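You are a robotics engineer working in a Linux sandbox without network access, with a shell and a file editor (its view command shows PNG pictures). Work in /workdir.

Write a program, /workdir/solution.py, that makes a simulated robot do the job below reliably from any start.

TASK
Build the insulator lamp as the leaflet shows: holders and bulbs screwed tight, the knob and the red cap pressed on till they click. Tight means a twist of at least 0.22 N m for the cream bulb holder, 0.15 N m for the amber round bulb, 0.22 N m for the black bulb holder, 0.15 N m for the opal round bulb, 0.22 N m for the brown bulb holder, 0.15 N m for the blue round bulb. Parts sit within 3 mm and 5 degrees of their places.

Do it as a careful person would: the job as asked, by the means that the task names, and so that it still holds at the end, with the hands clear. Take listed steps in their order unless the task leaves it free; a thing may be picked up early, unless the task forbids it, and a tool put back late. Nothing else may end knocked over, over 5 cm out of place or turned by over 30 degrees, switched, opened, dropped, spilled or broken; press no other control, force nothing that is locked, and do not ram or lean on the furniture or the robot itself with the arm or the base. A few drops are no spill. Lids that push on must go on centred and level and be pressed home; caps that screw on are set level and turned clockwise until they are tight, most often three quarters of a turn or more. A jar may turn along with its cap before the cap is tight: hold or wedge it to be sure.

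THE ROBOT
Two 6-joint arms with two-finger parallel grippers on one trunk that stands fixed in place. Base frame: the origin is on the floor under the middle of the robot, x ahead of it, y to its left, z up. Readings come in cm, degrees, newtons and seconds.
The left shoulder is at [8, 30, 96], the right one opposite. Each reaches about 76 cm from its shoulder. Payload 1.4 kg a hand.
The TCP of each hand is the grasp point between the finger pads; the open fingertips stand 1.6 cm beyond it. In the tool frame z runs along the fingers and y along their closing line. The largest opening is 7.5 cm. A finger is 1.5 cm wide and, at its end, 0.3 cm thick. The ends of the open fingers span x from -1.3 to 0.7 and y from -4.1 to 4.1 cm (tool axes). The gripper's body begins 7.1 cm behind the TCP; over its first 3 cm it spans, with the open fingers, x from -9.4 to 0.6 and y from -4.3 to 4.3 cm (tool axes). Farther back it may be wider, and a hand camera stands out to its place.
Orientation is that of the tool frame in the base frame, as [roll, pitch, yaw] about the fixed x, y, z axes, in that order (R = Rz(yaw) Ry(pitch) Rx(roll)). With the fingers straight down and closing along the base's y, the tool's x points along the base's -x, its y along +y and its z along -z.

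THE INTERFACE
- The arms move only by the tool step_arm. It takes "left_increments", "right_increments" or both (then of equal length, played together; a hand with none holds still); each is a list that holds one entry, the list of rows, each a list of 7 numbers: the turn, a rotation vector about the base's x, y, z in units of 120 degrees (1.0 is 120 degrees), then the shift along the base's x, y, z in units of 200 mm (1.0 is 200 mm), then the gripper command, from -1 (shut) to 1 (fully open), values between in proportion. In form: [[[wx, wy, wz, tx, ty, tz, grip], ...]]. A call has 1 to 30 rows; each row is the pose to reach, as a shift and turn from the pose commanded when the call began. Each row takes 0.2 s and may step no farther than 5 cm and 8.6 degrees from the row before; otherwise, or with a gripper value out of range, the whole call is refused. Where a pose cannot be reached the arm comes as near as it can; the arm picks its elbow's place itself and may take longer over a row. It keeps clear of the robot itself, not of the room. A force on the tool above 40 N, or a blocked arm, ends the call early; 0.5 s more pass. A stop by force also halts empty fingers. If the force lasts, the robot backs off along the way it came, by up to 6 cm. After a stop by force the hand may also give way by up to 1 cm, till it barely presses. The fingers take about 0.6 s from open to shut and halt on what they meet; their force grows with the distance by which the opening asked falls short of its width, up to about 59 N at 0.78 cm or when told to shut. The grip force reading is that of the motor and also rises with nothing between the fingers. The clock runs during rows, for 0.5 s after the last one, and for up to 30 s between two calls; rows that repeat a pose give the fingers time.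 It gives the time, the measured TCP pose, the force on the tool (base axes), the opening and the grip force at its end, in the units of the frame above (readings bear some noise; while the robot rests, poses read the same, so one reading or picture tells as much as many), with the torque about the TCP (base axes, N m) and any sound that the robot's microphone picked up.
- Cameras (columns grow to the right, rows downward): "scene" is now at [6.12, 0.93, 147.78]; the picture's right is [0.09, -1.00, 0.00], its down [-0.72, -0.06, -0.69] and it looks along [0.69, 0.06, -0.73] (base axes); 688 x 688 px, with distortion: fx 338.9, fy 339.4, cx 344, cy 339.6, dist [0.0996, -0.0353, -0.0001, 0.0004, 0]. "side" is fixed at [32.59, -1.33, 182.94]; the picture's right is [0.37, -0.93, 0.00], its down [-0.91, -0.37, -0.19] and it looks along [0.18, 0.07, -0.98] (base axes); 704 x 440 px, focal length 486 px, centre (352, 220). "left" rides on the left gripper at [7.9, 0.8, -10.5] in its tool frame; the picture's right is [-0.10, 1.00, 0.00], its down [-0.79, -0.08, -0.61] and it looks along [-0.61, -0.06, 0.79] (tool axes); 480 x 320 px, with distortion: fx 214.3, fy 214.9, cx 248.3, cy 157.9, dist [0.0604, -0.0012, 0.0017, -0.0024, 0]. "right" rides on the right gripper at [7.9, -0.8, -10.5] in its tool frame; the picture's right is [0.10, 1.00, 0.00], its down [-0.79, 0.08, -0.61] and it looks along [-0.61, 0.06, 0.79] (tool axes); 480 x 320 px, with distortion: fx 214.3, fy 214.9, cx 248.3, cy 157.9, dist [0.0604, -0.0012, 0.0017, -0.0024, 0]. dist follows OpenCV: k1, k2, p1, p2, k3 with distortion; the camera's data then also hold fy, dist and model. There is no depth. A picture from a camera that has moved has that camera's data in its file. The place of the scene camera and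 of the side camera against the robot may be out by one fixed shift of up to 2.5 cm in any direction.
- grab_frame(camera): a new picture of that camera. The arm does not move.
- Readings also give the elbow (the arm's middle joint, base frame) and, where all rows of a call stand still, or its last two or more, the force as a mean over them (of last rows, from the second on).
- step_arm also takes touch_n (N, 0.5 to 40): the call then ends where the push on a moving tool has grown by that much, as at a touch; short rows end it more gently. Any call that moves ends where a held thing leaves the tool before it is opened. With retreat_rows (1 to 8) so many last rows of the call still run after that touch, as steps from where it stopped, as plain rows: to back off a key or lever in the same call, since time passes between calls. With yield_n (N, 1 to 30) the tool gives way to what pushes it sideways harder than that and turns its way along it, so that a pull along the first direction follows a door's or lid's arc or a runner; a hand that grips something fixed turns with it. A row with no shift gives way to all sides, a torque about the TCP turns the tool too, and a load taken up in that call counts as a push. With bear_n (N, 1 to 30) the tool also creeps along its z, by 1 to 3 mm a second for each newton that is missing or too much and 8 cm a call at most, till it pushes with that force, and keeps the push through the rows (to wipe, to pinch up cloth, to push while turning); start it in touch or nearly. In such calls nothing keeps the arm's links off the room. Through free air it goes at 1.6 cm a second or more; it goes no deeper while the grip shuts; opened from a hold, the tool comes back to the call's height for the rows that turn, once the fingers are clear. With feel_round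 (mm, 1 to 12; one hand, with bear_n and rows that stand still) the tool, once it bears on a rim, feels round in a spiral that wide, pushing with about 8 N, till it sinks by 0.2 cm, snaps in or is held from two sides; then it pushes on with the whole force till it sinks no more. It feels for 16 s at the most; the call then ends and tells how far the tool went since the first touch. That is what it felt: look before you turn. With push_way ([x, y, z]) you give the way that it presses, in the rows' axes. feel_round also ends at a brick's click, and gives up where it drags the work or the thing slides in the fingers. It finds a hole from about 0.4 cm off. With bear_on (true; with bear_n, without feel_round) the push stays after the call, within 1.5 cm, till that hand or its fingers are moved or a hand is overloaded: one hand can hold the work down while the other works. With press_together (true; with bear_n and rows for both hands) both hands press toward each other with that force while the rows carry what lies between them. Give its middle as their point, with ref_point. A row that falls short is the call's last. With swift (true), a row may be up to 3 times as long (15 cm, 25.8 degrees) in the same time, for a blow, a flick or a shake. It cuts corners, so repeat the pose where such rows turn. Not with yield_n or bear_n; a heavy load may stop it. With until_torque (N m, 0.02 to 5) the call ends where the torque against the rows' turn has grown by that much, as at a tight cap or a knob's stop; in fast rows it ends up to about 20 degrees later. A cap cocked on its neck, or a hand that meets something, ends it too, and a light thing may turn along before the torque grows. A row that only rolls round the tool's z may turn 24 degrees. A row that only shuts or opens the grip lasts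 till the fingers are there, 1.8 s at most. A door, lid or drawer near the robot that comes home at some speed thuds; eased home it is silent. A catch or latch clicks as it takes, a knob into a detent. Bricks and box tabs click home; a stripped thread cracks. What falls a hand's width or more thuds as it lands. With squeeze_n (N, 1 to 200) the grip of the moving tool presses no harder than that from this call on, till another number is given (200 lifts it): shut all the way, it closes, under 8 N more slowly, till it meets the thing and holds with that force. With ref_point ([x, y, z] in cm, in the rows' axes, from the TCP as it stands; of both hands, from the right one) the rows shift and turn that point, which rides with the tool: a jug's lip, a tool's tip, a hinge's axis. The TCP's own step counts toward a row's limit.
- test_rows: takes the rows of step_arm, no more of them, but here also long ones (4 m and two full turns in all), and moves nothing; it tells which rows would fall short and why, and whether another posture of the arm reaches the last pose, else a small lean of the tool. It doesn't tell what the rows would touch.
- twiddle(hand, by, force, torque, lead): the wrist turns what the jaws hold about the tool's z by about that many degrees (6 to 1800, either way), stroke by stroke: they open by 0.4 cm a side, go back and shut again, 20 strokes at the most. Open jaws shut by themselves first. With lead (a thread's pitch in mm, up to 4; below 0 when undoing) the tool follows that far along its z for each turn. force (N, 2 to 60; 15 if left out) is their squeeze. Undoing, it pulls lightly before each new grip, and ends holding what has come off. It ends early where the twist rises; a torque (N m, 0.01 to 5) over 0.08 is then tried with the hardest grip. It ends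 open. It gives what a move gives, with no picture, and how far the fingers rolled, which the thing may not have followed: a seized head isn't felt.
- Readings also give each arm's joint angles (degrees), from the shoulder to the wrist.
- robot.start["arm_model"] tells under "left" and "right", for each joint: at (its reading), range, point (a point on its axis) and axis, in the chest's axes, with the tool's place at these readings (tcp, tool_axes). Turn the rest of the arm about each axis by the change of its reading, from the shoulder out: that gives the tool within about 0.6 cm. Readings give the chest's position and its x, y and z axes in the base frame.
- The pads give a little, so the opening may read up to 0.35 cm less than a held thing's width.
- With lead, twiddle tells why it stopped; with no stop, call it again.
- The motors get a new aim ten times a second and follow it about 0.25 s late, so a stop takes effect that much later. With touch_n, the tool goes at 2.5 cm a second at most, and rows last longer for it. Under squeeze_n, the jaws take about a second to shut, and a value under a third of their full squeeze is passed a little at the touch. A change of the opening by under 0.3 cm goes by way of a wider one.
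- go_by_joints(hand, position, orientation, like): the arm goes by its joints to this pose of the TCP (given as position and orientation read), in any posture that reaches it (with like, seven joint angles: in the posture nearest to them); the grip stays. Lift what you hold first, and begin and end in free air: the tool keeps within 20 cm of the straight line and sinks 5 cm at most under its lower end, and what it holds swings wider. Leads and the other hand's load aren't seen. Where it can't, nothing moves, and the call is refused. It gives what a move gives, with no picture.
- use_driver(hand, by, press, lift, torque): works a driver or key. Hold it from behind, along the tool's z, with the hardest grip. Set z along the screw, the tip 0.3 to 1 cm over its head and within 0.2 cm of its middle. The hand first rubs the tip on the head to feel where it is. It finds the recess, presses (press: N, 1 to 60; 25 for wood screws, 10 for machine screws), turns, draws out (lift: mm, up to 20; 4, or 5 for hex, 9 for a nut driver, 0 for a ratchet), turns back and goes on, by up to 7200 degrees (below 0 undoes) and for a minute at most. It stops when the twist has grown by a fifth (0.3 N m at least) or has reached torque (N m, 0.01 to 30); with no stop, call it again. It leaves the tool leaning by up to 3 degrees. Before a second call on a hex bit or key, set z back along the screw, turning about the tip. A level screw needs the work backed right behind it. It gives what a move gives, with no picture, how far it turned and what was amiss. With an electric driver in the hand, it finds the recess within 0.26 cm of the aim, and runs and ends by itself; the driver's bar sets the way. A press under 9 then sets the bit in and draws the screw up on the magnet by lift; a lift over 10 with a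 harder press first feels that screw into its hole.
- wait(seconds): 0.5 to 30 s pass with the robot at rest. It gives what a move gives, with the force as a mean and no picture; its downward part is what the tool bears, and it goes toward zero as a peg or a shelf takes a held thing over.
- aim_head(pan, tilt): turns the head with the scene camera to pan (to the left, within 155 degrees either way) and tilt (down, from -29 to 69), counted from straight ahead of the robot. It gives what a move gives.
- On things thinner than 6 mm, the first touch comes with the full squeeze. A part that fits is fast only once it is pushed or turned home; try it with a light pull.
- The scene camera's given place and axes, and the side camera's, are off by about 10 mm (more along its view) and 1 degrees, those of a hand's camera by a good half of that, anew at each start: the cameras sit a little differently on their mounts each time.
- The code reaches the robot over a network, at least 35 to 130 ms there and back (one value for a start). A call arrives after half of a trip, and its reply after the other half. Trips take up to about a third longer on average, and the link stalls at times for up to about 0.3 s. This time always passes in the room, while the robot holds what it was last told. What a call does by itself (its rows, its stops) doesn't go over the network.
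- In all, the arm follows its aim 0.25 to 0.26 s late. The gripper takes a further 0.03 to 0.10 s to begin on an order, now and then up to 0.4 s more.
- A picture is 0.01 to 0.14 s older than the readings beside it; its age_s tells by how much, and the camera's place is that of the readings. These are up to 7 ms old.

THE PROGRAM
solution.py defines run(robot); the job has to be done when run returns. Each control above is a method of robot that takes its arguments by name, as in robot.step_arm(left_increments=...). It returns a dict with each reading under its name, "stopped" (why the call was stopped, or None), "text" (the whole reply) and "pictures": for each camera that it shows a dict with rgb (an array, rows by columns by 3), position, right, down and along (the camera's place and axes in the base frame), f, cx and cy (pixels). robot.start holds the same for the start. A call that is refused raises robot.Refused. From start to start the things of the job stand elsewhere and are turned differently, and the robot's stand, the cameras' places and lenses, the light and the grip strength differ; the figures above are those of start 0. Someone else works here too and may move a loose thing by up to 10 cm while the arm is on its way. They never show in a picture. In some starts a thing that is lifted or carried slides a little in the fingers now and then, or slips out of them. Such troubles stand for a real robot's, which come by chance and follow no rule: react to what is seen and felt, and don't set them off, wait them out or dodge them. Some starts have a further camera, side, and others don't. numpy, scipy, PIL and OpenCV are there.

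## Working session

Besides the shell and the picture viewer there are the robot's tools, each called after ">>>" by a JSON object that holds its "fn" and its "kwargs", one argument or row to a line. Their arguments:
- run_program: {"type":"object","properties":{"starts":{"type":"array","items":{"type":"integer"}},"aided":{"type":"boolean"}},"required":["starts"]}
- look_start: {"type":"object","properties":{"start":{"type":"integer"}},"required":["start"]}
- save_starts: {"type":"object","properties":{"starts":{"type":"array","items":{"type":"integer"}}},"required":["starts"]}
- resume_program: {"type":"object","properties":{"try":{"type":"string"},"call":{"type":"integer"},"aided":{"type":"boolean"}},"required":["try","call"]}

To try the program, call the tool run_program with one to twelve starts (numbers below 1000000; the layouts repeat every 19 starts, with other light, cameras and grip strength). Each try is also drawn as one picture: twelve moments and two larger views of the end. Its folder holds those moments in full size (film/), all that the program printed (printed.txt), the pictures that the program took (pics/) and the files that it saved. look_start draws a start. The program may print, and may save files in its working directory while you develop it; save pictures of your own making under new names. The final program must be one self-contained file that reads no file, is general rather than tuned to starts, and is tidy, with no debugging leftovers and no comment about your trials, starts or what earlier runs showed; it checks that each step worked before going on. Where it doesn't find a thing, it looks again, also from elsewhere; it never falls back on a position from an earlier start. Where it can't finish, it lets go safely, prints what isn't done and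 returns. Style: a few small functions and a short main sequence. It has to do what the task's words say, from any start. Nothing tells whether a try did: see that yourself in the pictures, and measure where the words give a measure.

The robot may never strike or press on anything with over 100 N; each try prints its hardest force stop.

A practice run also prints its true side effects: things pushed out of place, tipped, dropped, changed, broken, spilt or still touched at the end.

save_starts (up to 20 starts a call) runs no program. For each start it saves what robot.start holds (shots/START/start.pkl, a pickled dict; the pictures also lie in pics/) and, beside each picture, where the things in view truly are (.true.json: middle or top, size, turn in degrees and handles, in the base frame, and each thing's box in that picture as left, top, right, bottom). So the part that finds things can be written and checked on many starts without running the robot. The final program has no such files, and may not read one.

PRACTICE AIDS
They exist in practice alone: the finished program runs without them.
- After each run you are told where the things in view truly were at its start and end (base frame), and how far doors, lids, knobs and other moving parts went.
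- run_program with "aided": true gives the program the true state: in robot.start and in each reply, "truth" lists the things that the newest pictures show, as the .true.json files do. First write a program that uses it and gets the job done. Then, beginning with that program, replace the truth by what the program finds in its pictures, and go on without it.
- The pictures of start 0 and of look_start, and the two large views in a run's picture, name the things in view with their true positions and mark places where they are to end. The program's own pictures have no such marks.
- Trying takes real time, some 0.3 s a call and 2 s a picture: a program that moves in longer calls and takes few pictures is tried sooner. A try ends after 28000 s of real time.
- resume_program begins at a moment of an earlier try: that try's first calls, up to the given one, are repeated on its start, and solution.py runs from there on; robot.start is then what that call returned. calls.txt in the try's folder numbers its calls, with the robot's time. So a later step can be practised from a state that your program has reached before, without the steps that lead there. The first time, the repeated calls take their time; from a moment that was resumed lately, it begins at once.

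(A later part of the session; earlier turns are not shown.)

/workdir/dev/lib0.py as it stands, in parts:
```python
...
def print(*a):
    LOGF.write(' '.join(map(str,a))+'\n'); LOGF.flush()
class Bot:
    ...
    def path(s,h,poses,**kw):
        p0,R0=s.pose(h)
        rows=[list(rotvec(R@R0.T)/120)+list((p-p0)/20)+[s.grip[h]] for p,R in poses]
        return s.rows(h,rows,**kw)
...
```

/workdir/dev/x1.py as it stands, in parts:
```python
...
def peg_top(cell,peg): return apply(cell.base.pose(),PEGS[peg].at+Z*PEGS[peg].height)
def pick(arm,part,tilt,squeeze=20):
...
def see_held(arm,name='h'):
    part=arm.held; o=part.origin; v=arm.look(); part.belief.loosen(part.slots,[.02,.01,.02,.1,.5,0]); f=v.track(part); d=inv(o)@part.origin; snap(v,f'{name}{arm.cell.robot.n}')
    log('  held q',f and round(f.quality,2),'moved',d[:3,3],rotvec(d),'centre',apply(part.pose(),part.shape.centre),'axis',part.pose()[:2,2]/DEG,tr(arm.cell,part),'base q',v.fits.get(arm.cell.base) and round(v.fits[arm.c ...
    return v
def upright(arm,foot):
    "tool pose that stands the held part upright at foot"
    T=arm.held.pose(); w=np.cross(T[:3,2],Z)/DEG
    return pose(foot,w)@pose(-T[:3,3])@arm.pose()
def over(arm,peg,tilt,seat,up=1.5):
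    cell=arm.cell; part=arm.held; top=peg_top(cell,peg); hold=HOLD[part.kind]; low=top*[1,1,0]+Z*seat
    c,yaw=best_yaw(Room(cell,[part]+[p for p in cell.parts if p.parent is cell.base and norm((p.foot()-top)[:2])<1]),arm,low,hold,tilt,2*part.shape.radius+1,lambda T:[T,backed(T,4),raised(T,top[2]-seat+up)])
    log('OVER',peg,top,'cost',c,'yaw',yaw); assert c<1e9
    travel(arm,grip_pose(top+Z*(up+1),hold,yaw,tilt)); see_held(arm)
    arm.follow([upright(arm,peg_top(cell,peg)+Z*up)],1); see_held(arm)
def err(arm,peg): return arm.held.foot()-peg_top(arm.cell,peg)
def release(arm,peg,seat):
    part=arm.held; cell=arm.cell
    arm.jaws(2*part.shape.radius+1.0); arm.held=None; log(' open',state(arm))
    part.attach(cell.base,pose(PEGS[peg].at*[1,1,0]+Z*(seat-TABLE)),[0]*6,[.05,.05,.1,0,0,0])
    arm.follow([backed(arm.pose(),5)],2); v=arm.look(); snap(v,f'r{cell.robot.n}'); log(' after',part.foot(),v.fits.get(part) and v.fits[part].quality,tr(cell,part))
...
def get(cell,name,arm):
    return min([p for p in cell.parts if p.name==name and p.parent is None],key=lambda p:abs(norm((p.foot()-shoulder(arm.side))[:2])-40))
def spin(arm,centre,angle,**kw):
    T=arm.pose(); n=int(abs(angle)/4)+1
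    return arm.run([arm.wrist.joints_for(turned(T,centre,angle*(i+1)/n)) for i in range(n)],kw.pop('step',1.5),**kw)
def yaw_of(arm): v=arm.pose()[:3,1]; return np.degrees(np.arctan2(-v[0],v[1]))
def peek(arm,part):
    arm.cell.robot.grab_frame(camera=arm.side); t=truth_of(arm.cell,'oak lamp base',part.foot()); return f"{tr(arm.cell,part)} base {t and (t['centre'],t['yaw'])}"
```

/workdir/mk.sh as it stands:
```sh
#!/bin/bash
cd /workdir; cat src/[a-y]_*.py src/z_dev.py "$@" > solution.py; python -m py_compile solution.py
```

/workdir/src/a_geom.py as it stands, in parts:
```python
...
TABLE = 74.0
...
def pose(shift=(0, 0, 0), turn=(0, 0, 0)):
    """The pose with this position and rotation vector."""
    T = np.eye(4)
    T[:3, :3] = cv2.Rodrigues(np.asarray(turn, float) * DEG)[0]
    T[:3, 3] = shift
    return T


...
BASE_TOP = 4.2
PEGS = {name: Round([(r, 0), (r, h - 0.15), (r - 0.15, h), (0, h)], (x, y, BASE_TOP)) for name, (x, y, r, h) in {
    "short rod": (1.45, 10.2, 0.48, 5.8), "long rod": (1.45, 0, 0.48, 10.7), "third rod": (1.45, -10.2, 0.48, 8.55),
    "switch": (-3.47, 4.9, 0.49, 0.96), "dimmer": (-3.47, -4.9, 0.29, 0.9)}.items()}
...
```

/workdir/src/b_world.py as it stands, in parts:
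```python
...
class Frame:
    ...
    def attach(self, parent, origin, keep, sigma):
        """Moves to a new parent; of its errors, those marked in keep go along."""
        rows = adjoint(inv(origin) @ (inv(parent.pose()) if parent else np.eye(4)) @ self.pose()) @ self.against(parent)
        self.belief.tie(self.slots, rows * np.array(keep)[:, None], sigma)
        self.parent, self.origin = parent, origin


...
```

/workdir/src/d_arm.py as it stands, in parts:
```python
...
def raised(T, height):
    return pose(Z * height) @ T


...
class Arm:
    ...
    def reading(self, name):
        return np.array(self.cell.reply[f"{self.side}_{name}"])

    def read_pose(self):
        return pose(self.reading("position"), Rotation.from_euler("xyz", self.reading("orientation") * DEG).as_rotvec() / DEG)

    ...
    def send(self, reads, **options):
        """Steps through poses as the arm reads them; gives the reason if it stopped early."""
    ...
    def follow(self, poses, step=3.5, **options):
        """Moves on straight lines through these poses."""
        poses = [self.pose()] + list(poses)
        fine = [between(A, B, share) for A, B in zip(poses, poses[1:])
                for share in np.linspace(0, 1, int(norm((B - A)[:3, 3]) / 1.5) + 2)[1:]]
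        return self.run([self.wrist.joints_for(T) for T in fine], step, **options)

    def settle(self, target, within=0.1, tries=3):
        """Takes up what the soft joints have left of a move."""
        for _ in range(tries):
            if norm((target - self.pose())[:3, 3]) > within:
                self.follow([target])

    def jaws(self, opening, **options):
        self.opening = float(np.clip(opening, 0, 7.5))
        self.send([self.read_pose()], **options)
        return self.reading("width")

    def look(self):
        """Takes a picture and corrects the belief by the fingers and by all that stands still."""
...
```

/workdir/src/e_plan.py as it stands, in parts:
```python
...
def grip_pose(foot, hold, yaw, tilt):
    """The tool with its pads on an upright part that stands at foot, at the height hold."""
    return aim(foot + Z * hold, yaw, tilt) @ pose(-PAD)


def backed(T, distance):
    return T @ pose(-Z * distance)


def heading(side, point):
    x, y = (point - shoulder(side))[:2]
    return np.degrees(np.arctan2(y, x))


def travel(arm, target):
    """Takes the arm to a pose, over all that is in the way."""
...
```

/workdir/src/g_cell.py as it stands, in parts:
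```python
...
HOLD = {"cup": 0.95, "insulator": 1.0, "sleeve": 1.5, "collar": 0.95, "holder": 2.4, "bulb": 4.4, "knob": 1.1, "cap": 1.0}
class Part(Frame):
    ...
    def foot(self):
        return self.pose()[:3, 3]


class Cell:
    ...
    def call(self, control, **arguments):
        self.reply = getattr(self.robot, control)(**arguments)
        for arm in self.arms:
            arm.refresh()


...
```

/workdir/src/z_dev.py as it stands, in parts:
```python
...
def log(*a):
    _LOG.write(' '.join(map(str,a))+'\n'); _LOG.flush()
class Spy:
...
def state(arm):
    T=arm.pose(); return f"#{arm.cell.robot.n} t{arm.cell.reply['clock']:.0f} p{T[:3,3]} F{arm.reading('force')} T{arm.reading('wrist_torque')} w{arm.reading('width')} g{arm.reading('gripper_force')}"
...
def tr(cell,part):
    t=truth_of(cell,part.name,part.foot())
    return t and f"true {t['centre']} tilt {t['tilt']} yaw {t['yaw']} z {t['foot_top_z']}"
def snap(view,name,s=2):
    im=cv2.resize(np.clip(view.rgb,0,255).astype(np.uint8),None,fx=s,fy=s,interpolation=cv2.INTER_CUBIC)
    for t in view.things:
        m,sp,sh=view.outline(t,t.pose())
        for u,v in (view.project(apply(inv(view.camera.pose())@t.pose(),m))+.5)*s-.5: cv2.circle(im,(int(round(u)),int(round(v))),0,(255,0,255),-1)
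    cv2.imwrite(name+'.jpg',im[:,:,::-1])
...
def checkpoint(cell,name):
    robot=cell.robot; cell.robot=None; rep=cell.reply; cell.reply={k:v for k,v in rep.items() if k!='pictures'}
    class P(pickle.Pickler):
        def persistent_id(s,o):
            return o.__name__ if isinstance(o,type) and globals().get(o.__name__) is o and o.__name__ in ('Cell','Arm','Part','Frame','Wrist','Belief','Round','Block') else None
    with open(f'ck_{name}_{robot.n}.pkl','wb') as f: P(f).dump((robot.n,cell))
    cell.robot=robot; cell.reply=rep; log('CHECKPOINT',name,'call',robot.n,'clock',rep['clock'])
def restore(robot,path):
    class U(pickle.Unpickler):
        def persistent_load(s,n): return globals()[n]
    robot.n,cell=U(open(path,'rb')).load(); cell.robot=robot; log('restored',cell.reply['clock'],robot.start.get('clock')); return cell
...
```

```bash
cd /workdir && cat > dev/x5.py <<'EOF'
def screw_on(L,part,peg,squeeze,torque,strokes=14,tilt=40):
    cell=L.cell; h=heading('left',part.foot()); hold=HOLD[part.kind]
    for stroke in range(strokes):
        G=grip_pose(part.foot(),hold,h+65,tilt); spin(L,part.foot(),h+65-yaw_of(L),step=3.5); L.settle(G,.15,1); v=L.look(); snap(v,f'b{cell.robot.n}'); log('  back',(G-L.pose())[:3,3],part.origin[:3,3],v.fits[part].quality,tr(cell,part)); L.jaws(0,squeeze_n=squeeze); log('  shut',state(L))
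        st=spin(L,part.foot(),-130,step=3.5,until_torque=torque); log(stroke,'yaw %.0f'%(yaw_of(L)-h),state(L),peek(L,part))
        if st: 
            cell.call('wait',seconds=.5); log('  waited',state(L)); return
        L.jaws(2*part.shape.radius+1)
def run(robot):
    robot=Spy(robot)
    try:
        cell=restore(robot,'/workdir/runs/007_start17/ck_s8_313.pkl'); L,R=cell.arms; peg='short rod'
        part=L.held; L.jaws(4.8); L.held=None
        part.attach(cell.base,pose(PEGS[peg].at*[1,1,0]+Z*9.2),[0]*6,[.02,.02,.1,0,0,0]); holder=part
        screw_on(L,part,peg,30,.2)
        L.jaws(4.8); L.follow([backed(L.pose(),5)],2); log(peek(L,part)); part.attach(cell.base,pose(PEGS[peg].at*[1,1,0]+Z*9.0),[0]*6,[.02,.02,.02,0,0,0])
        cell.parts+=[Part(cell.belief,'black knob',pose([38.54,2.05,74]),[.2,.2,0,0,0,0]),Part(cell.belief,'red cap',pose([28.38,9.56,74]),[.2,.2,0,0,0,0])]
        for name,peg in (('red cap','switch'),('black knob','dimmer')):
            part=get(cell,name,L); pick(L,part,30,200); over(L,peg,30,TABLE+BASE_TOP+.2)
            for up in (.9,.5,.3): L.follow([upright(L,peg_top(cell,peg)+Z*up)],1); see_held(L); log('err',err(L,peg))
            checkpoint(cell,part.kind)
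            for k in range(14):
                L.send([raised(L.read_pose(),-.12),raised(L.read_pose(),-.25)]); log('    ',err(L,peg),state(L))
                if L.reading('force')[2]>22: break
            see_held(L,'i'); log('seat',part.foot()[2]-TABLE-BASE_TOP)
            L.send([raised(L.read_pose(),.8)]); log('    ',err(L,peg),state(L))
            release(L,peg,TABLE+BASE_TOP+.2); log(part.origin[:3,3])
        checkpoint(cell,'pressed')
        peg='short rod'; part=get(cell,'amber round bulb',L); pick(L,part,40,25)
        mouth=lambda:holder.foot()+Z*5; h=heading('left',mouth())
        travel(L,grip_pose(mouth()+Z*2,HOLD['bulb'],h+45,40)); see_held(L)
        for up in (.8,0): L.follow([upright(L,mouth()+Z*up)],1); see_held(L); log('err',part.foot()-mouth())
        checkpoint(cell,'bulb')
        for k in range(12):
            L.send([raised(L.read_pose(),-.15),raised(L.read_pose(),-.3)]); log('    ',part.foot()-mouth(),state(L))
            if L.reading('force')[2]>4: break
        see_held(L)
        spin(L,part.foot(),-110,bear_n=2,push_way=[0,0,-1]); log('first',state(L),peek(L,part))
        z=part.foot()[2]-TABLE; L.jaws(5.5); L.held=None
        part.attach(cell.base,pose(PEGS[peg].at*[1,1,0]+Z*z),[0]*6,[.02,.02,.3,0,0,0])
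        screw_on(L,part,peg,25,.12)
        for k in range(10): spin(L,part.foot(),-5); log('more yaw %.0f'%(yaw_of(L)-h),state(L),peek(L,part))
        L.jaws(5.5); spin(L,part.foot(),h+40-yaw_of(L),step=3); L.settle(grip_pose(part.foot(),HOLD['bulb'],h+40,40)); L.jaws(0,squeeze_n=200)
        for k in range(12): spin(L,part.foot(),-5); log('hard yaw %.0f'%(yaw_of(L)-h),state(L),peek(L,part),tr(cell,holder))
        L.jaws(5.5); L.follow([backed(L.pose(),7)],2); snap(L.look(),'end')
    except Exception: log(traceback.format_exc())
EOF
./mk.sh dev/x1.py dev/x5.py
```

```text
(no output)
```

>>> {"fn": "resume_program", "kwargs": {
  "try": "007_start17",
  "call": 313,
  "aided": true
}}

```text
start 17: the program ran to its end; ended at 623 s after 242 calls; force stops 0; side effects: none; picture: runs/009_start17/film.png
truly, at the start (base frame, cm): oak lamp base middle [51.3, 12.7, 81.5], turned -88.0 degrees; brass cup middle [37.5, 28.6, 74.6], turned 172.0 degrees; brown insulator middle [37.7, 43.2, 75.8], turned 106.0 degrees; brass cup middle [28.8, 33.0, 74.6], turned 94.0 degrees; white insulator middle [47.0, 33.3, 75.8], turned -25.0 degrees; steel collar middle [31.2, -15.6, 74.7], turned 165.0 degrees; green insulator middle [40.3, 15.1, 75.8], turned -137.0 degrees; brass cup middle [31.5, 21.0, 74.6], turned 37.0 degrees; copper sleeve middle [33.0, 10.1, 75.4], turned 125.0 degrees; white insulator middle [52.4, 45.2, 75.8], turned -91.0 degrees; cream bulb holder middle [38.1, -24.3, 76.5], turned -103.0 degrees; amber round bulb middle [29.5, -25.7, 77.8], turned -175.0 degrees; black bulb holder middle [45.3, -38.8, 76.5], turned 179.0 degrees; opal round bulb middle [50.8, -26.6, 77.8], turned 135.0 degrees; brown bulb holder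 middle [23.9, -5.2, 76.5], turned 97.0 degrees; blue round bulb middle [58.2, -11.6, 77.8], turned 108.0 degrees
truly, at the end (base frame, cm): oak lamp base middle [50.7, 12.9, 81.5], turned -91.0 degrees; brass cup middle [52.4, 23.1, 78.8], turned 156.0 degrees; brown insulator middle [52.4, 23.1, 81.2], turned 71.0 degrees; brass cup middle [28.8, 33.0, 74.6], turned 94.0 degrees; white insulator middle [47.0, 33.3, 75.8], turned -25.0 degrees; steel collar middle [31.2, -15.6, 74.7], turned 165.0 degrees; green insulator middle [40.3, 15.1, 75.8], turned -137.0 degrees; brass cup middle [31.5, 21.0, 74.6], turned 37.0 degrees; copper sleeve middle [33.0, 10.1, 75.4], turned 125.0 degrees; white insulator middle [52.4, 45.2, 75.8], turned -91.0 degrees; cream bulb holder middle [52.3, 23.1, 85.5], turned -71.0 degrees; amber round bulb middle [52.3, 23.1, 89.0], turned 54.0 degrees; black bulb holder middle [45.3, -38.8, 76.5], turned 179.0 degrees; opal round bulb middle [50.8, -26.6, 77.8], turned 135.0 degrees; brown bulb holder middle [23.9, -5.2, 76.5], turned 97.0 degrees; blue round bulb middle [58.2, -11.6, 77.8], turned 108.0 degrees
```

```bash
cd /workdir/runs/009* && sed -e 's/tilt 0 //; s/base (\[51.3, 12.7, 81.5\], -88.0)//; s/true .52.4, 23.0, ....\]//' dbg.txt | cut -c1-220 && cat printed.txt
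```

```text
restored 331.8 331.8
  back [-0.09 -0.07 -0.32] [ 1.44 10.19  9.13] 0.7283638940782422  yaw -73.0 z [83.2, 88.2]
  shut #318 t336 p[52.25 22.55 86.63] F[-1.1  0.2 -0.4] T[0.03 0.18 0.03] w3.72 g26.6
0 yaw -64 #319 t341 p[52.34 23.47 86.56] F[-0.2  0.2  0.2] T[-0.2   0.33  0.02] w3.72 g26.5  yaw 157.0 z [83.1, 88.1] 
  back [-0.03 -0.04 -0.08] [ 1.44 10.19  9.12] 0.736177035594289  yaw 157.0 z [83.1, 88.1]
  shut #325 t349 p[52.24 22.61 86.52] F[0.1 1.1 0.6] T[ 0.02  0.13 -0.02] w3.72 g26.6
1 yaw -64 #326 t354 p[52.3  23.43 86.39] F[-1.2 -0.3  0.5] T[-0.2   0.1   0.01] w3.72 g26.1  yaw 29.0 z [83.1, 88.1] 
  back [-0.07  0.05 -0.05] [ 1.44 10.19  9.1 ] 0.7330597308708999  yaw 29.0 z [83.1, 88.1]
  shut #332 t362 p[52.23 22.63 86.44] F[ 1.4 -0.2  2.4] T[-0.06 -0.03  0.02] w3.76 g25.7
2 yaw -64 #333 t367 p[52.32 23.52 86.34] F[-1.9  0.1  0. ] T[-0.14 -0.08  0.  ] w3.76 g25.2  yaw -100.0 z [83.1, 88.1] 
  back [ 0.07 -0.04 -0.03] [ 1.43 10.18  9.1 ] 0.7537053786131311  yaw -100.0 z [83.1, 88.1]
  shut #338 t374 p[52.17 22.62 86.33] F[-3.4  2.8 -0.4] T[-0.06 -0.36 -0.03] w3.72 g25.8
3 yaw -64 #339 t379 p[52.32 23.56 86.29] F[-1.2  0.3  0.2] T[-0.07  0.38  0.03] w3.72 g25.9  yaw 131.0 z [83.0, 88.0] 
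  back [ 0.03  0.11 -0.  ] [ 1.43 10.18  9.09] 0.7431233597398047  yaw 130.0 z [83.0, 88.0]
  shut #344 t386 p[52.11 22.43 86.33] F[-0.1 -0.1  1.1] T[-0.11 -0.07 -0.03] w3.68 g26.7
4 yaw -65 #345 t391 p[52.26 23.63 86.24] F[-2.   0.2 -0.3] T[-0.14  0.02  0.04] w3.68 g27.0  yaw 1.0 z [83.0, 88.0] 
  back [ 0.01  0.25 -0.14] [ 1.42 10.18  9.07] 0.7469682753230411  yaw 1.0 z [83.0, 88.0]
  shut #351 t399 p[52.12 22.5  86.4 ] F[-3.3  1.4 -0.2] T[ 0.16 -0.23 -0.14] w3.76 g26.1
   #352 > stopped in row 4 (left hand): the torque grew by the amount asked; the commanded pose is now the measured one | stopped in row 4 (left hand): the torque grew by the amount asked; the commanded pose is now the m
5 yaw 48 #352 t401 p[51.95 22.61 86.34] F[-1.2  0.7  0.8] T[0.18 0.01 0.05] w3.76 g25.6  yaw -16.0 z [83.0, 88.0] 
  waited #354 t402 p[51.96 22.62 86.35] F[-0.4 -0.5  0.1] T[ 0.    0.04 -0.01] w3.76 g26.0
 yaw -16.0 z [83.0, 88.0] 
PICK red cap [28.38  9.56 74.  ] cost 0.3923911577329126 yaw -42.40593523290457 tilt 30
   #358 > None | left hand out of reach, approached as far as the arm can: row 12 (row 12: the arm would meet the robot's body; short by 0.5 cm and 2.0 degrees)
 pre [28.38  9.53 74.  ] 0.9148032570369765 None
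   #360 > None | left hand out of reach, approached as far as the arm can: row 1 (row 1: the arm would meet the robot's body; short by 1.4 cm and 1.0 degrees)
   #361 > None | left hand out of reach, approached as far as the arm can: row 1 (row 1: the arm would meet the robot's body; short by 0.8 cm and 0.0 degrees)
 at [ 1.34 -2.14 -4.59]
   #362 > None | left hand out of reach, approached as far as the arm can: row 1 (row 1: the arm would meet the robot's body; short by 2.6 cm and 1.0 degrees)
   #363 > None | left hand out of reach, approached as far as the arm can: row 1 (row 1: the arm would meet the robot's body; short by 2.6 cm and 1.0 degrees)
 at [ 1.34 -2.14 -4.59] #363 t412 p[26.8  11.89 80.55] F[ 0.2 -0.4 -0.2] T[ 0.03 -0.02  0.  ] w3.36 g0.0
 at [ 1.34 -2.12 -4.65] 0.9053000942611082
 shut #365 t413 p[26.8  11.87 80.58] F[ 0.6 -0.2 -0.3] T[0.01 0.04 0.  ] w0.0 g41.6
  held q 0.12 moved [0.01 0.   0.  ] [ 0.   -0.02  0.  ] centre [28.78 10.03 80.67] axis [-0.17 -0.36] None base q 0.78
 up #367 t414 p[26.69 11.76 86.49] F[0.3 0.6 0. ] T[ 0.   -0.03 -0.02] w0.0 g41.8
OVER switch [47.68 17.58 79.16] cost 0.8061133023504289 yaw -16.590464493185898
  held q 0.03 moved [ 0.    0.   -0.01] [0. 0. 0.] centre [50.16 16.6  78.32] axis [-0.76  0.63] None base q 0.66
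  held q 0.13 moved [ 0.  0. -0.] [0. 0. 0.] centre [47.96 17.38 81.2 ] axis [-0.12  0.29] None base q 0.7
  held q 0.1 moved [-0.  0.  0.] [0. 0. 0.] centre [47.52 17.51 80.98] axis [0.46 0.06] None base q 0.66
err [-0.16 -0.08  1.07]
  held q 0.06 moved [ 0.  0. -0.] [ 0. -0.  0.] centre [47.66 17.63 80.75] axis [-0.08 -0.1 ] None base q 0.66
err [-0.    0.04  0.84]
  held q 0.08 moved [ 0.  0. -0.] [ 0. -0.  0.] centre [47.72 17.64 80.29] axis [-0.29  0.  ] None base q 0.67
err [0.06 0.05 0.38]
CHECKPOINT cap call 377 clock 422.9
     [0.03 0.06 0.04] #378 t424 p[45.05 18.42 85.76] F[1.  0.3 1.3] T[-0.01  0.03 -0.01] w0.0 g41.8
     [ 0.01  0.05 -0.21] #379 t425 p[45.03 18.42 85.52] F[ 0.4 -1.1  0.8] T[ 0.02 -0.02  0.01] w0.0 g41.4
     [ 0.02  0.06 -0.42] #380 t426 p[45.03 18.43 85.3 ] F[0.7 0.1 0.4] T[0.02 0.03 0.03] w0.0 g41.8
     [ 0.02  0.08 -0.68] #381 t428 p[45.04 18.45 85.04] F[-1.8 -0.1  0.4] T[0.03 0.05 0.02] w0.0 g42.1
     [ 0.1   0.06 -0.89] #382 t428 p[45.1  18.43 84.83] F[ 0.7 -0.5  0. ] T[ 0.02  0.   -0.03] w0.0 g41.6
     [ 0.06  0.05 -1.23] #383 t430 p[45.06 18.42 84.49] F[-0.5 -0.6 -0.4] T[ 0.01 -0.04  0.01] w0.0 g42.1
     [ 0.11  0.09 -1.43] #384 t431 p[45.12 18.45 84.3 ] F[ 0.2 -0.4  0.9] T[-0.04  0.    0.02] w0.0 g41.0
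     [ 0.06  0.14 -1.69] #385 t432 p[45.08 18.5  84.04] F[-0.3 -1.  -0.3] T[0.   0.   0.02] w0.0 g41.3
     [ 0.07  0.11 -1.93] #386 t433 p[45.08 18.47 83.79] F[-0.9 -0.3  0.3] T[ 0.   -0.02 -0.03] w0.0 g41.7
     [ 0.14  0.1  -2.15] #387 t434 p[45.15 18.47 83.57] F[-0.6 -0.5  0.5] T[0.01 0.04 0.  ] w0.0 g41.5
     [ 0.1   0.11 -2.45] #388 t435 p[45.12 18.48 83.28] F[0.5 0.  0. ] T[0.01 0.01 0.  ] w0.0 g41.8
     [ 0.09  0.11 -2.75] #389 t436 p[45.11 18.48 82.98] F[-0.3  0.   0.9] T[0.   0.01 0.03] w0.0 g41.8
     [ 0.03  0.12 -2.95] #390 t437 p[45.05 18.49 82.78] F[-0.2 -0.6  1. ] T[0.01 0.03 0.  ] w0.0 g41.6
     [ 0.11  0.09 -3.22] #391 t438 p[45.13 18.46 82.5 ] F[0.1 0.  0.2] T[-0.01 -0.01  0.02] w0.0 g41.5
  held q None moved [ 0.  0. -0.] [ 0.   -0.01  0.  ] centre [47.74 17.69 76.81] axis [-0.3  -0.07] None base q 0.63
seat -2.1377889111381565
     [-0.4   0.26 -3.17] #393 t439 p[44.71 18.59 82.6 ] F[-0.3 -0.3 -1.2] T[0.01 0.01 0.  ] w0.0 g41.6
 open #394 t440 p[44.76 18.54 82.65] F[-0.2  0.6 -0.6] T[-0.02  0.01 -0.01] w2.8 g0.0
 after [47.67 17.59 78.4 ] 0.4021534156417743 None
[-3.47  4.9   4.4 ]
PICK black knob [38.72  2.15 74.  ] cost 0.214103946438476 yaw -40.398698589271326 tilt 30
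 pre [38.71  2.16 74.  ] 0.8327954566868717 None
 at [-0.11 -0.06 -0.02]
 at [-0.01 -0.02  0.07] #402 t448 p[38.47  2.39 75.99] F[-0.5  0.6  0.6] T[ 0.03 -0.04 -0.01] w4.2 g0.0
 at [0.07 0.02 0.06] 0.8416217427761694
 shut #404 t449 p[38.38  2.44 75.91] F[-0.4  0.5  0. ] T[ 0.03 -0.01  0.  ] w2.48 g54.3
  held q 0.9 moved [-0.1  -0.    0.03] [-0.05 -0.58 -0.  ] centre [38.42  2.34 80.33] axis [ 0.21 -0.06] None base q 0.66
 up #406 t450 p[38.2   2.53 81.31] F[ 0.9 -1.  -0.5] T[ 0.01 -0.01 -0.02] w2.48 g53.9
OVER dimmer [47.92  7.79 79.1 ] cost 0.226927969104925 yaw -27.910556572810794
  held q 0.92 moved [-0.06  0.01  0.03] [ 0.12  0.19 -0.  ] centre [48.04  7.54 83.55] axis [-1.12  0.6 ] None base q 0.8
  held q 0.87 moved [-0.04  0.01  0.02] [ 0.13  0.4  -0.  ] centre [47.91  7.65 81.75] axis [ 0.18 -0.22] None base q 0.8
  held q 0.91 moved [-0.02  0.    0.01] [ 0.06  0.25 -0.  ] centre [47.88  7.78 80.89] axis [ 0.47 -0.51] None base q 0.79
err [-0.04 -0.01  0.89]
  held q 0.9 moved [-0.02  0.    0.  ] [ 0.03  0.35 -0.  ] centre [47.91  7.82 80.58] axis [ 0.53 -0.29] None base q 0.77
err [-0.02  0.02  0.58]
  held q 0.87 moved [-0.01  0.    0.01] [ 0.03  0.11 -0.  ] centre [48.07  7.72 80.51] axis [-0.43  0.12] None base q 0.75
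err [ 0.16 -0.08  0.51]
CHECKPOINT knob call 416 clock 457.8
     [ 0.25 -0.04  0.39] #417 t459 p[47.98  7.85 81.31] F[-0.5  0.6  2.6] T[0.01 0.04 0.04] w2.48 g54.5
     [ 0.31 -0.13  0.37] #418 t460 p[48.03  7.76 81.29] F[0.4 0.1 4.6] T[ 0.03  0.04 -0.01] w2.48 g54.0
     [ 0.38 -0.16  0.37] #419 t461 p[48.1   7.73 81.29] F[0.3 0.  4.2] T[ 0.03  0.04 -0.01] w2.48 g53.9
     [ 0.44 -0.18  0.35] #420 t462 p[48.15  7.73 81.27] F[-1.8  0.5  6.8] T[ 0.02  0.09 -0.03] w2.48 g53.7
     [ 0.49 -0.18  0.33] #421 t463 p[48.2   7.73 81.25] F[-1.3  2.1  7.5] T[ 0.04  0.1  -0.02] w2.48 g54.2
     [ 0.65 -0.4   0.33] #422 t464 p[48.34  7.51 81.24] F[-2.8  1.5  6.1] T[ 0.02  0.1  -0.03] w2.48 g53.5
     [ 0.81 -0.32  0.37] #423 t465 p[48.5   7.6  81.27] F[-1.9  0.1  8.5] T[0.07 0.14 0.  ] w2.48 g53.8
     [ 0.85 -0.33  0.31] #424 t466 p[48.54  7.59 81.21] F[-3.2  1.   8.6] T[0.07 0.11 0.03] w2.48 g53.7
     [ 0.89 -0.39  0.3 ] #425 t467 p[48.56  7.54 81.21] F[-2.3  1.1  9.3] T[0.11 0.16 0.  ] w2.48 g54.2
     [ 0.94 -0.42  0.28] #426 t468 p[48.61  7.51 81.19] F[-4.4  2.1 10.6] T[0.1  0.12 0.01] w2.48 g54.2
     [ 1.19 -0.55 -0.8 ] #427 t470 p[48.86  7.37 80.11] F[-1.6  1.   4.9] T[0.03 0.11 0.  ] w2.48 g53.7
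     [ 1.22 -0.59 -0.81] #428 t470 p[48.88  7.34 80.1 ] F[-2.   1.5  7.1] T[0.06 0.09 0.02] w2.48 g53.7
     [ 1.24 -0.59 -0.84] #429 t472 p[48.9   7.34 80.07] F[-1.2  0.6  7.6] T[0.06 0.12 0.04] w2.48 g54.3
     [ 1.35 -0.55 -0.82] #430 t473 p[49.    7.38 80.09] F[-1.4  0.7  9.9] T[0.03 0.17 0.03] w2.48 g53.5
  held q 0.75 moved [-0.01  0.    0.01] [-0.04 -0.24  0.  ] centre [49.31  7.17 79.39] axis [-3.53  1.9 ] None base q 0.71
seat 0.2965078488370265
     [ 1.47 -0.64 -0.61] #432 t474 p[49.12  7.29 80.28] F[-0.2 -0.3  5.1] T[ 0.05  0.06 -0.03] w2.48 g54.7
 open #433 t475 p[48.51  7.54 79.72] F[-1.4  0.7  3. ] T[0.03 0.01 0.04] w3.56 g0.3
 after [47.94  7.78 78.68] 0.4870446108130113 None
[-3.44 -4.92  4.68]
CHECKPOINT pressed call 435 clock 476.3
PICK amber round bulb [ 29.43 -25.93  74.  ] cost 0.012225656070156889 yaw -67.26916066998997 tilt 40
 pre [ 29.44 -25.94  74.  ] 0.7010878719592716 true [29.5, -25.7, 77.8] yaw -175.0 z [74.0, 81.6]
 at [0.   0.04 0.03]
 at [0.   0.04 0.03] #439 t482 p[ 29.25 -25.53  79.27] F[-0.2  0.9  0.6] T[-0.01 -0.01  0.01] w6.08 g0.1
 at [0.11 0.06 0.13] 0.6677334578669909
 shut #441 t484 p[ 29.28 -25.62  79.16] F[-1.4  2.6  0.9] T[-0.03  0.    0.  ] w4.4 g26.3
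  held q 0.78 moved [ 0.15  0.06 -0.01] [ 0.92 -0.78  0.  ] centre [ 29.25 -25.61  82.82] axis [-0.79 -0.89] true [29.3, -25.5, 82.7] tilt 2 yaw -175.0 z [78.8, 86.6] base q None
 up #443 t486 p[ 29.08 -25.23  84.2 ] F[-1.6  2.4 -0.7] T[-0.02 -0.02  0.01] w4.4 g26.5
  held q 0.65 moved [-0.02  0.01  0.03] [ 0.1   0.23 -0.  ] centre [52.68 22.74 94.93] axis [-1.1  -1.37] true [52.5, 22.6, 94.9] tilt 1 yaw -71.0 z [91.0, 98.8] base q None
  held q 0.75 moved [0.01 0.01 0.  ] [ 0.08  0.02 -0.  ] centre [52.44 23.24 92.83] axis [-0.09 -0.16] true [52.3, 23.1, 92.8] yaw -71.0 z [89.0, 96.6] base q None
err [0.02 0.21 1.04]
  held q 0.78 moved [-0.01  0.01 -0.  ] [ 0.06  0.01 -0.  ] centre [52.42 23.15 91.95] axis [0.42 0.07] true [52.3, 23.0, 91.9] tilt 1 yaw -71.0 z [88.1, 95.7] base q None
err [-0.03  0.11  0.16]
CHECKPOINT bulb call 449 clock 493.7
     [-0.04  0.05 -0.18] #450 t495 p[52.07 22.84 92.95] F[-0.3 -0.6 -0.2] T[-0.01  0.   -0.04] w4.4 g26.4
     [-0.02  0.08 -0.44] #451 t496 p[52.1  22.88 92.69] F[-0.7  0.5  0. ] T[-0.02  0.    0.  ] w4.4 g26.0
     [ 0.   -0.09 -0.73] #452 t497 p[52.1  22.7  92.41] F[ 1.7 -1.   0.5] T[ 0.    0.05 -0.06] w4.4 g26.1
     [-0.03  0.05 -0.98] #453 t498 p[52.08 22.85 92.15] F[-0.1  0.1  0.5] T[0.02 0.   0.02] w4.4 g26.3
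     [-0.02  0.01 -1.31] #454 t499 p[52.08 22.81 91.82] F[-0.6  0.5 -0.6] T[-0.01  0.02  0.01] w4.4 g26.3
     [ 0.    0.03 -1.51] #455 t500 p[52.09 22.83 91.62] F[-0.7 -0.7 -0.8] T[0.01 0.02 0.02] w4.4 g26.0
     [ 0.01  0.01 -1.99] #456 t501 p[52.12 22.8  91.15] F[ 1.2 -0.8  2.4] T[ 0.14  0.11 -0.03] w4.4 g26.1
     [ 0.03 -0.   -1.98] #457 t502 p[52.12 22.78 91.16] F[ 0.3 -0.4  3.9] T[ 0.19  0.19 -0.04] w4.4 g26.6
     [ 0.07  0.04 -2.01] #458 t503 p[52.15 22.81 91.13] F[-1.4  0.1  6. ] T[-0.02  0.06 -0.02] w4.4 g25.9
  held q 0.79 moved [ 0.01 -0.   -0.  ] [-0.04 -0.24  0.  ] centre [52.57 23.11 89.95] axis [-0.34 -0.23]  yaw -71.0 z [86.1, 93.7] base q None
first #460 t508 p[52.3  23.45 90.93] F[-4.   0.1  1.2] T[-0.03  0.35  0.  ] w4.4 g26.3  yaw -179.0 z [86.0, 93.6] 
  back [-0.    0.01 -0.3 ] [ 1.45 10.21 12.06] 0.7473180934434404  yaw -179.0 z [86.0, 93.6]
  shut #466 t516 p[52.19 22.57 91.23] F[-1.1 -0.4  1.9] T[-0.08 -0.03 -0.02] w4.4 g21.0
0 yaw -64 #467 t522 p[52.28 23.55 91.1 ] F[ 3.   1.7 -0.4] T[-0.03  0.43  0.06] w4.4 g21.1  yaw 52.0 z [85.9, 93.5] 
  back [ 0.02 -0.06 -0.08] [ 1.46 10.22 12.01] 0.7685026606257096  yaw 52.0 z [85.9, 93.5]
  shut #473 t530 p[52.26 22.69 91.32] F[-1.9  0.   0.2] T[-0.03  0.01  0.02] w4.4 g21.1
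1 yaw -64 #474 t534 p[52.29 23.43 91.15] F[0.4 0.  0.2] T[-0.07  0.42  0.08] w4.4 g20.9  yaw -77.0 z [85.7, 93.3] 
  back [ 0.03 -0.03 -0.14] [ 1.46 10.22 11.95] 0.7366641208562159  yaw -77.0 z [85.7, 93.3]
  shut #480 t543 p[52.17 22.58 91.4 ] F[0.3 0.3 0.1] T[0.02 0.04 0.01] w4.4 g20.8
2 yaw -64 #481 t547 p[52.27 23.54 91.18] F[-1.8 -0.8 -0.9] T[-0.07  0.06  0.03] w4.4 g20.8  yaw 153.0 z [85.6, 93.2] 
  back [ 0.06  0.08 -0.17] [ 1.46 10.22 11.91] 0.7880120090592428  yaw 153.0 z [85.6, 93.2]
  shut #486 t555 p[52.15 22.53 91.3 ] F[ 0.4 -1.2  0.5] T[-0.03  0.05 -0.01] w4.4 g21.1
3 yaw -65 #487 t560 p[52.27 23.63 91.13] F[-2.   0.3  0. ] T[-0.01  0.06  0.05] w4.4 g20.9  yaw 23.0 z [85.5, 93.1] 
  back [ 0.03  0.1  -0.31] [ 1.46 10.22 11.87] 0.7341852912375723  yaw 23.0 z [85.5, 93.1]
  shut #493 t568 p[52.18 22.54 91.35] F[-1.  -0.2 -0.3] T[-0.04  0.03 -0.01] w4.4 g21.4
4 yaw -65 #494 t574 p[52.31 23.56 91.25] F[-0.8 -0.3  0.2] T[ 0.02 -0.05  0.04] w4.4 g21.3  yaw -107.0 z [85.4, 92.9] 
  back [ 0.05 -0.26 -0.04] [ 1.46 10.22 11.87] 0.2624891805769128  yaw -107.0 z [85.4, 92.9]
  shut #499 t582 p[52.29 22.63 91.07] F[-2.2  0.9  0.7] T[-0.14 -0.2  -0.04] w4.36 g21.9
   #500 > stopped in row 19 (left hand): the torque grew by the amount asked; the commanded pose is now the measured one | stopped in row 19 (left hand): the torque grew by the amount asked; the commanded pose is now the
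5 yaw -61 #500 t587 p[52.33 23.33 90.92] F[ 1.4 -1.1  0.7] T[-0.01  0.02 -0.08] w4.36 g21.0  yaw 126.0 z [85.2, 92.8] 
  waited #502 t588 p[52.33 23.33 90.91] F[0.1 0.7 1. ] T[0.02 0.01 0.01] w4.36 g21.3
more yaw -66 #503 t589 p[52.34 23.38 90.88] F[-1.1 -0.2 -0.1] T[-0.04 -0.05  0.11] w4.36 g20.9  yaw 122.0 z [85.2, 92.8] 
more yaw -71 #505 t590 p[52.35 23.4  90.86] F[-2.3 -0.4 -0.8] T[-0.03 -0.08  0.14] w4.36 g21.3  yaw 117.0 z [85.2, 92.8] 
more yaw -76 #507 t591 p[52.38 23.42 90.87] F[-2.8 -0.7 -0.7] T[-0.01 -0.11  0.18] w4.36 g21.2  yaw 112.0 z [85.2, 92.8] 
more yaw -81 #509 t592 p[52.43 23.31 90.95] F[3.8 0.1 1. ] T[-0.01  0.05  0.01] w4.36 g21.4  yaw 107.0 z [85.2, 92.8] 
more yaw -86 #511 t593 p[52.35 23.36 90.88] F[-3.5 -0.2 -0.6] T[ 0.01 -0.16  0.24] w4.36 g20.9  yaw 102.0 z [85.2, 92.8] 
   #513 > None | left hand out of reach, approached as far as the arm can: row 1 (row 1: joint 4 at its end (1 is at the shoulder); short by 0.1 cm and 4.0 degrees)
more yaw -86 #513 t594 p[52.32 23.3  90.89] F[-3.2 -0.8  0. ] T[-0.02 -0.07  0.26] w4.36 g21.3  yaw 102.0 z [85.2, 92.8] 
   #515 > None | left hand out of reach, approached as far as the arm can: row 1 (row 1: joint 4 at its end (1 is at the shoulder); short by 0.1 cm and 4.0 degrees)
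more yaw -87 #515 t595 p[52.33 23.31 90.92] F[ 2.6 -0.6  1. ] T[0.09 0.45 0.12] w4.36 g21.4  yaw 101.0 z [85.2, 92.8] 
   #517 > None | left hand out of reach, approached as far as the arm can: row 1 (row 1: joint 4 at its end (1 is at the shoulder); short by 0.2 cm and 4.0 degrees)
more yaw -87 #517 t596 p[52.34 23.32 90.93] F[ 4.2 -0.9  2.5] T[0.13 0.45 0.18] w4.36 g21.4  yaw 101.0 z [85.2, 92.8] 
   #519 > None | left hand out of reach, approached as far as the arm can: row 1 (row 1: joint 4 at its end (1 is at the shoulder); short by 0.2 cm and 4.0 degrees)
more yaw -87 #519 t597 p[52.24 23.2  90.82] F[-0.4 -1.9 -0.3] T[0.06 0.48 0.34] w4.36 g21.1  yaw 101.0 z [85.2, 92.8] 
   #521 > None | left hand out of reach, approached as far as the arm can: row 1 (row 1: joint 4 at its end (1 is at the shoulder); short by 0.2 cm and 4.0 degrees)
more yaw -88 #521 t598 p[52.24 23.19 90.83] F[-1.1 -1.7  0.3] T[0.08 0.52 0.44] w4.36 g22.2  yaw 101.0 z [85.2, 92.8] 
hard yaw 37 #529 t609 p[52.1  22.91 91.23] F[ 1.9 -1.6  0. ] T[0.   0.03 0.26] w4.32 g54.4  yaw 97.0 z [85.2, 92.8]  true [52.4, 23.0, 85.5] tilt 0 yaw -28.0 z [83.0, 88.0]
hard yaw 32 #531 t610 p[52.08 22.93 91.24] F[ 2.8 -2.9 -0.2] T[0.17 0.17 0.57] w4.32 g53.9  yaw 93.0 z [85.2, 92.8]  true [52.4, 23.0, 85.5] tilt 0 yaw -32.0 z [83.0, 88.0]
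hard yaw 28 #533 t611 p[52.07 22.96 91.22] F[ 1.5 -3.5 -0.8] T[0.2  0.11 0.53] w4.32 g53.5  yaw 88.0 z [85.2, 92.8]  true [52.4, 23.0, 85.5] tilt 0 yaw -37.0 z [83.0, 88.0]
hard yaw 23 #535 t612 p[52.07 23.01 91.22] F[ 2.  -2.8 -0.2] T[0.33 0.13 0.63] w4.32 g53.7  yaw 84.0 z [85.2, 92.8]  true [52.4, 23.0, 85.5] tilt 0 yaw -41.0 z [83.0, 88.0]
hard yaw 19 #537 t613 p[52.06 23.05 91.21] F[ 1.6 -4.3  0. ] T[0.4  0.01 0.8 ] w4.32 g54.2  yaw 79.0 z [85.2, 92.8]  true [52.4, 23.0, 85.5] tilt 0 yaw -46.0 z [83.0, 88.0]
hard yaw 14 #539 t614 p[52.08 23.09 91.22] F[-0.5 -4.2  0.5] T[ 0.57 -0.13  1.17] w4.32 g53.8  yaw 75.0 z [85.2, 92.8]  true [52.4, 23.0, 85.5] tilt 0 yaw -50.0 z [83.0, 88.0]
hard yaw 10 #541 t615 p[52.07 23.13 91.24] F[ 1.8 -4.1  0.3] T[0.61 0.01 1.17] w4.32 g54.0  yaw 70.0 z [85.2, 92.8]  true [52.4, 23.0, 85.5] tilt 0 yaw -54.0 z [83.0, 88.0]
hard yaw 6 #543 t616 p[52.07 23.16 91.23] F[ 1.1 -5.6  0. ] T[ 0.73 -0.17  1.49] w4.36 g54.2  yaw 66.0 z [85.2, 92.8]  true [52.4, 23.0, 85.5] tilt 0 yaw -58.0 z [83.0, 88.0]
hard yaw 1 #545 t617 p[52.05 23.21 91.22] F[-0.6 -4.9  0. ] T[ 0.61 -0.14  1.28] w4.36 g54.0  yaw 62.0 z [85.2, 92.8] base ([51.2, 12.8, 81.5], -89.0) true [52.4, 23.0, 85.5] tilt 0 yaw -63.0 z [83.0, 88.0]
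hard yaw -3 #547 t618 p[52.05 23.28 91.16] F[-4.5 -4.5  0. ] T[ 0.6  -0.33  1.39] w4.36 g54.1 true [52.4, 23.1, 89.0] yaw 58.0 z [85.2, 92.8] base ([51.0, 12.8, 81.5], -90.0)  tilt 0 yaw -67.0 z [83.0, 88.0]
hard yaw -8 #549 t619 p[52.1  23.33 91.18] F[ 0.6 -4.6 -0.1] T[ 0.39 -0.11  1.4 ] w4.36 g54.2 true [52.4, 23.1, 89.0] yaw 55.0 z [85.2, 92.8] base ([50.8, 12.9, 81.5], -91.0) true [52.4, 23.1, 85.5] tilt 0 yaw -69.0 z [8
hard yaw -12 #551 t620 p[52.19 23.36 91.18] F[ 1.6 -3.8 -0.8] T[ 0.15 -0.02  1.43] w4.36 g54.3 true [52.3, 23.1, 89.0] yaw 54.0 z [85.2, 92.8] base ([50.7, 12.9, 81.5], -91.0) true [52.3, 23.1, 85.5] tilt 0 yaw -71.0 z [
```

```bash
cd /workdir
cd runs/009* && python - <<'EOF'
import cv2,numpy as np,glob,os
print(sorted(os.path.basename(f) for f in glob.glob('*.jpg')))
ims=[cv2.resize(cv2.imread(f'{n}.jpg')[100:420,280:700],None,fx=1.5,fy=1.5,interpolation=cv2.INTER_CUBIC) for n in ('p403','h410','h416','i431','r435','p364')]
cv2.imwrite('/workdir/v/a.png',np.vstack([np.hstack(ims[:3]),np.hstack(ims[3:])]))
EOF
```

```text
['b317.jpg', 'b324.jpg', 'b331.jpg', 'b337.jpg', 'b343.jpg', 'b350.jpg', 'b465.jpg', 'b472.jpg', 'b479.jpg', 'b485.jpg', 'b492.jpg', 'b498.jpg', 'end.jpg', 'h367.jpg', 'h369.jpg', 'h371.jpg', 'h373.jpg', 'h375.jpg', 'h377.jpg', 'h406.jpg', 'h408.jpg', 'h410.jpg', 'h412.jpg', 'h414.jpg', 'h416.jpg', 'h443.jpg', 'h445.jpg', 'h447.jpg', 'h449.jpg', 'h459.jpg', 'i392.jpg', 'i431.jpg', 'p364.jpg', 'p403.jpg', 'p440.jpg', 'r396.jpg', 'r435.jpg']
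```

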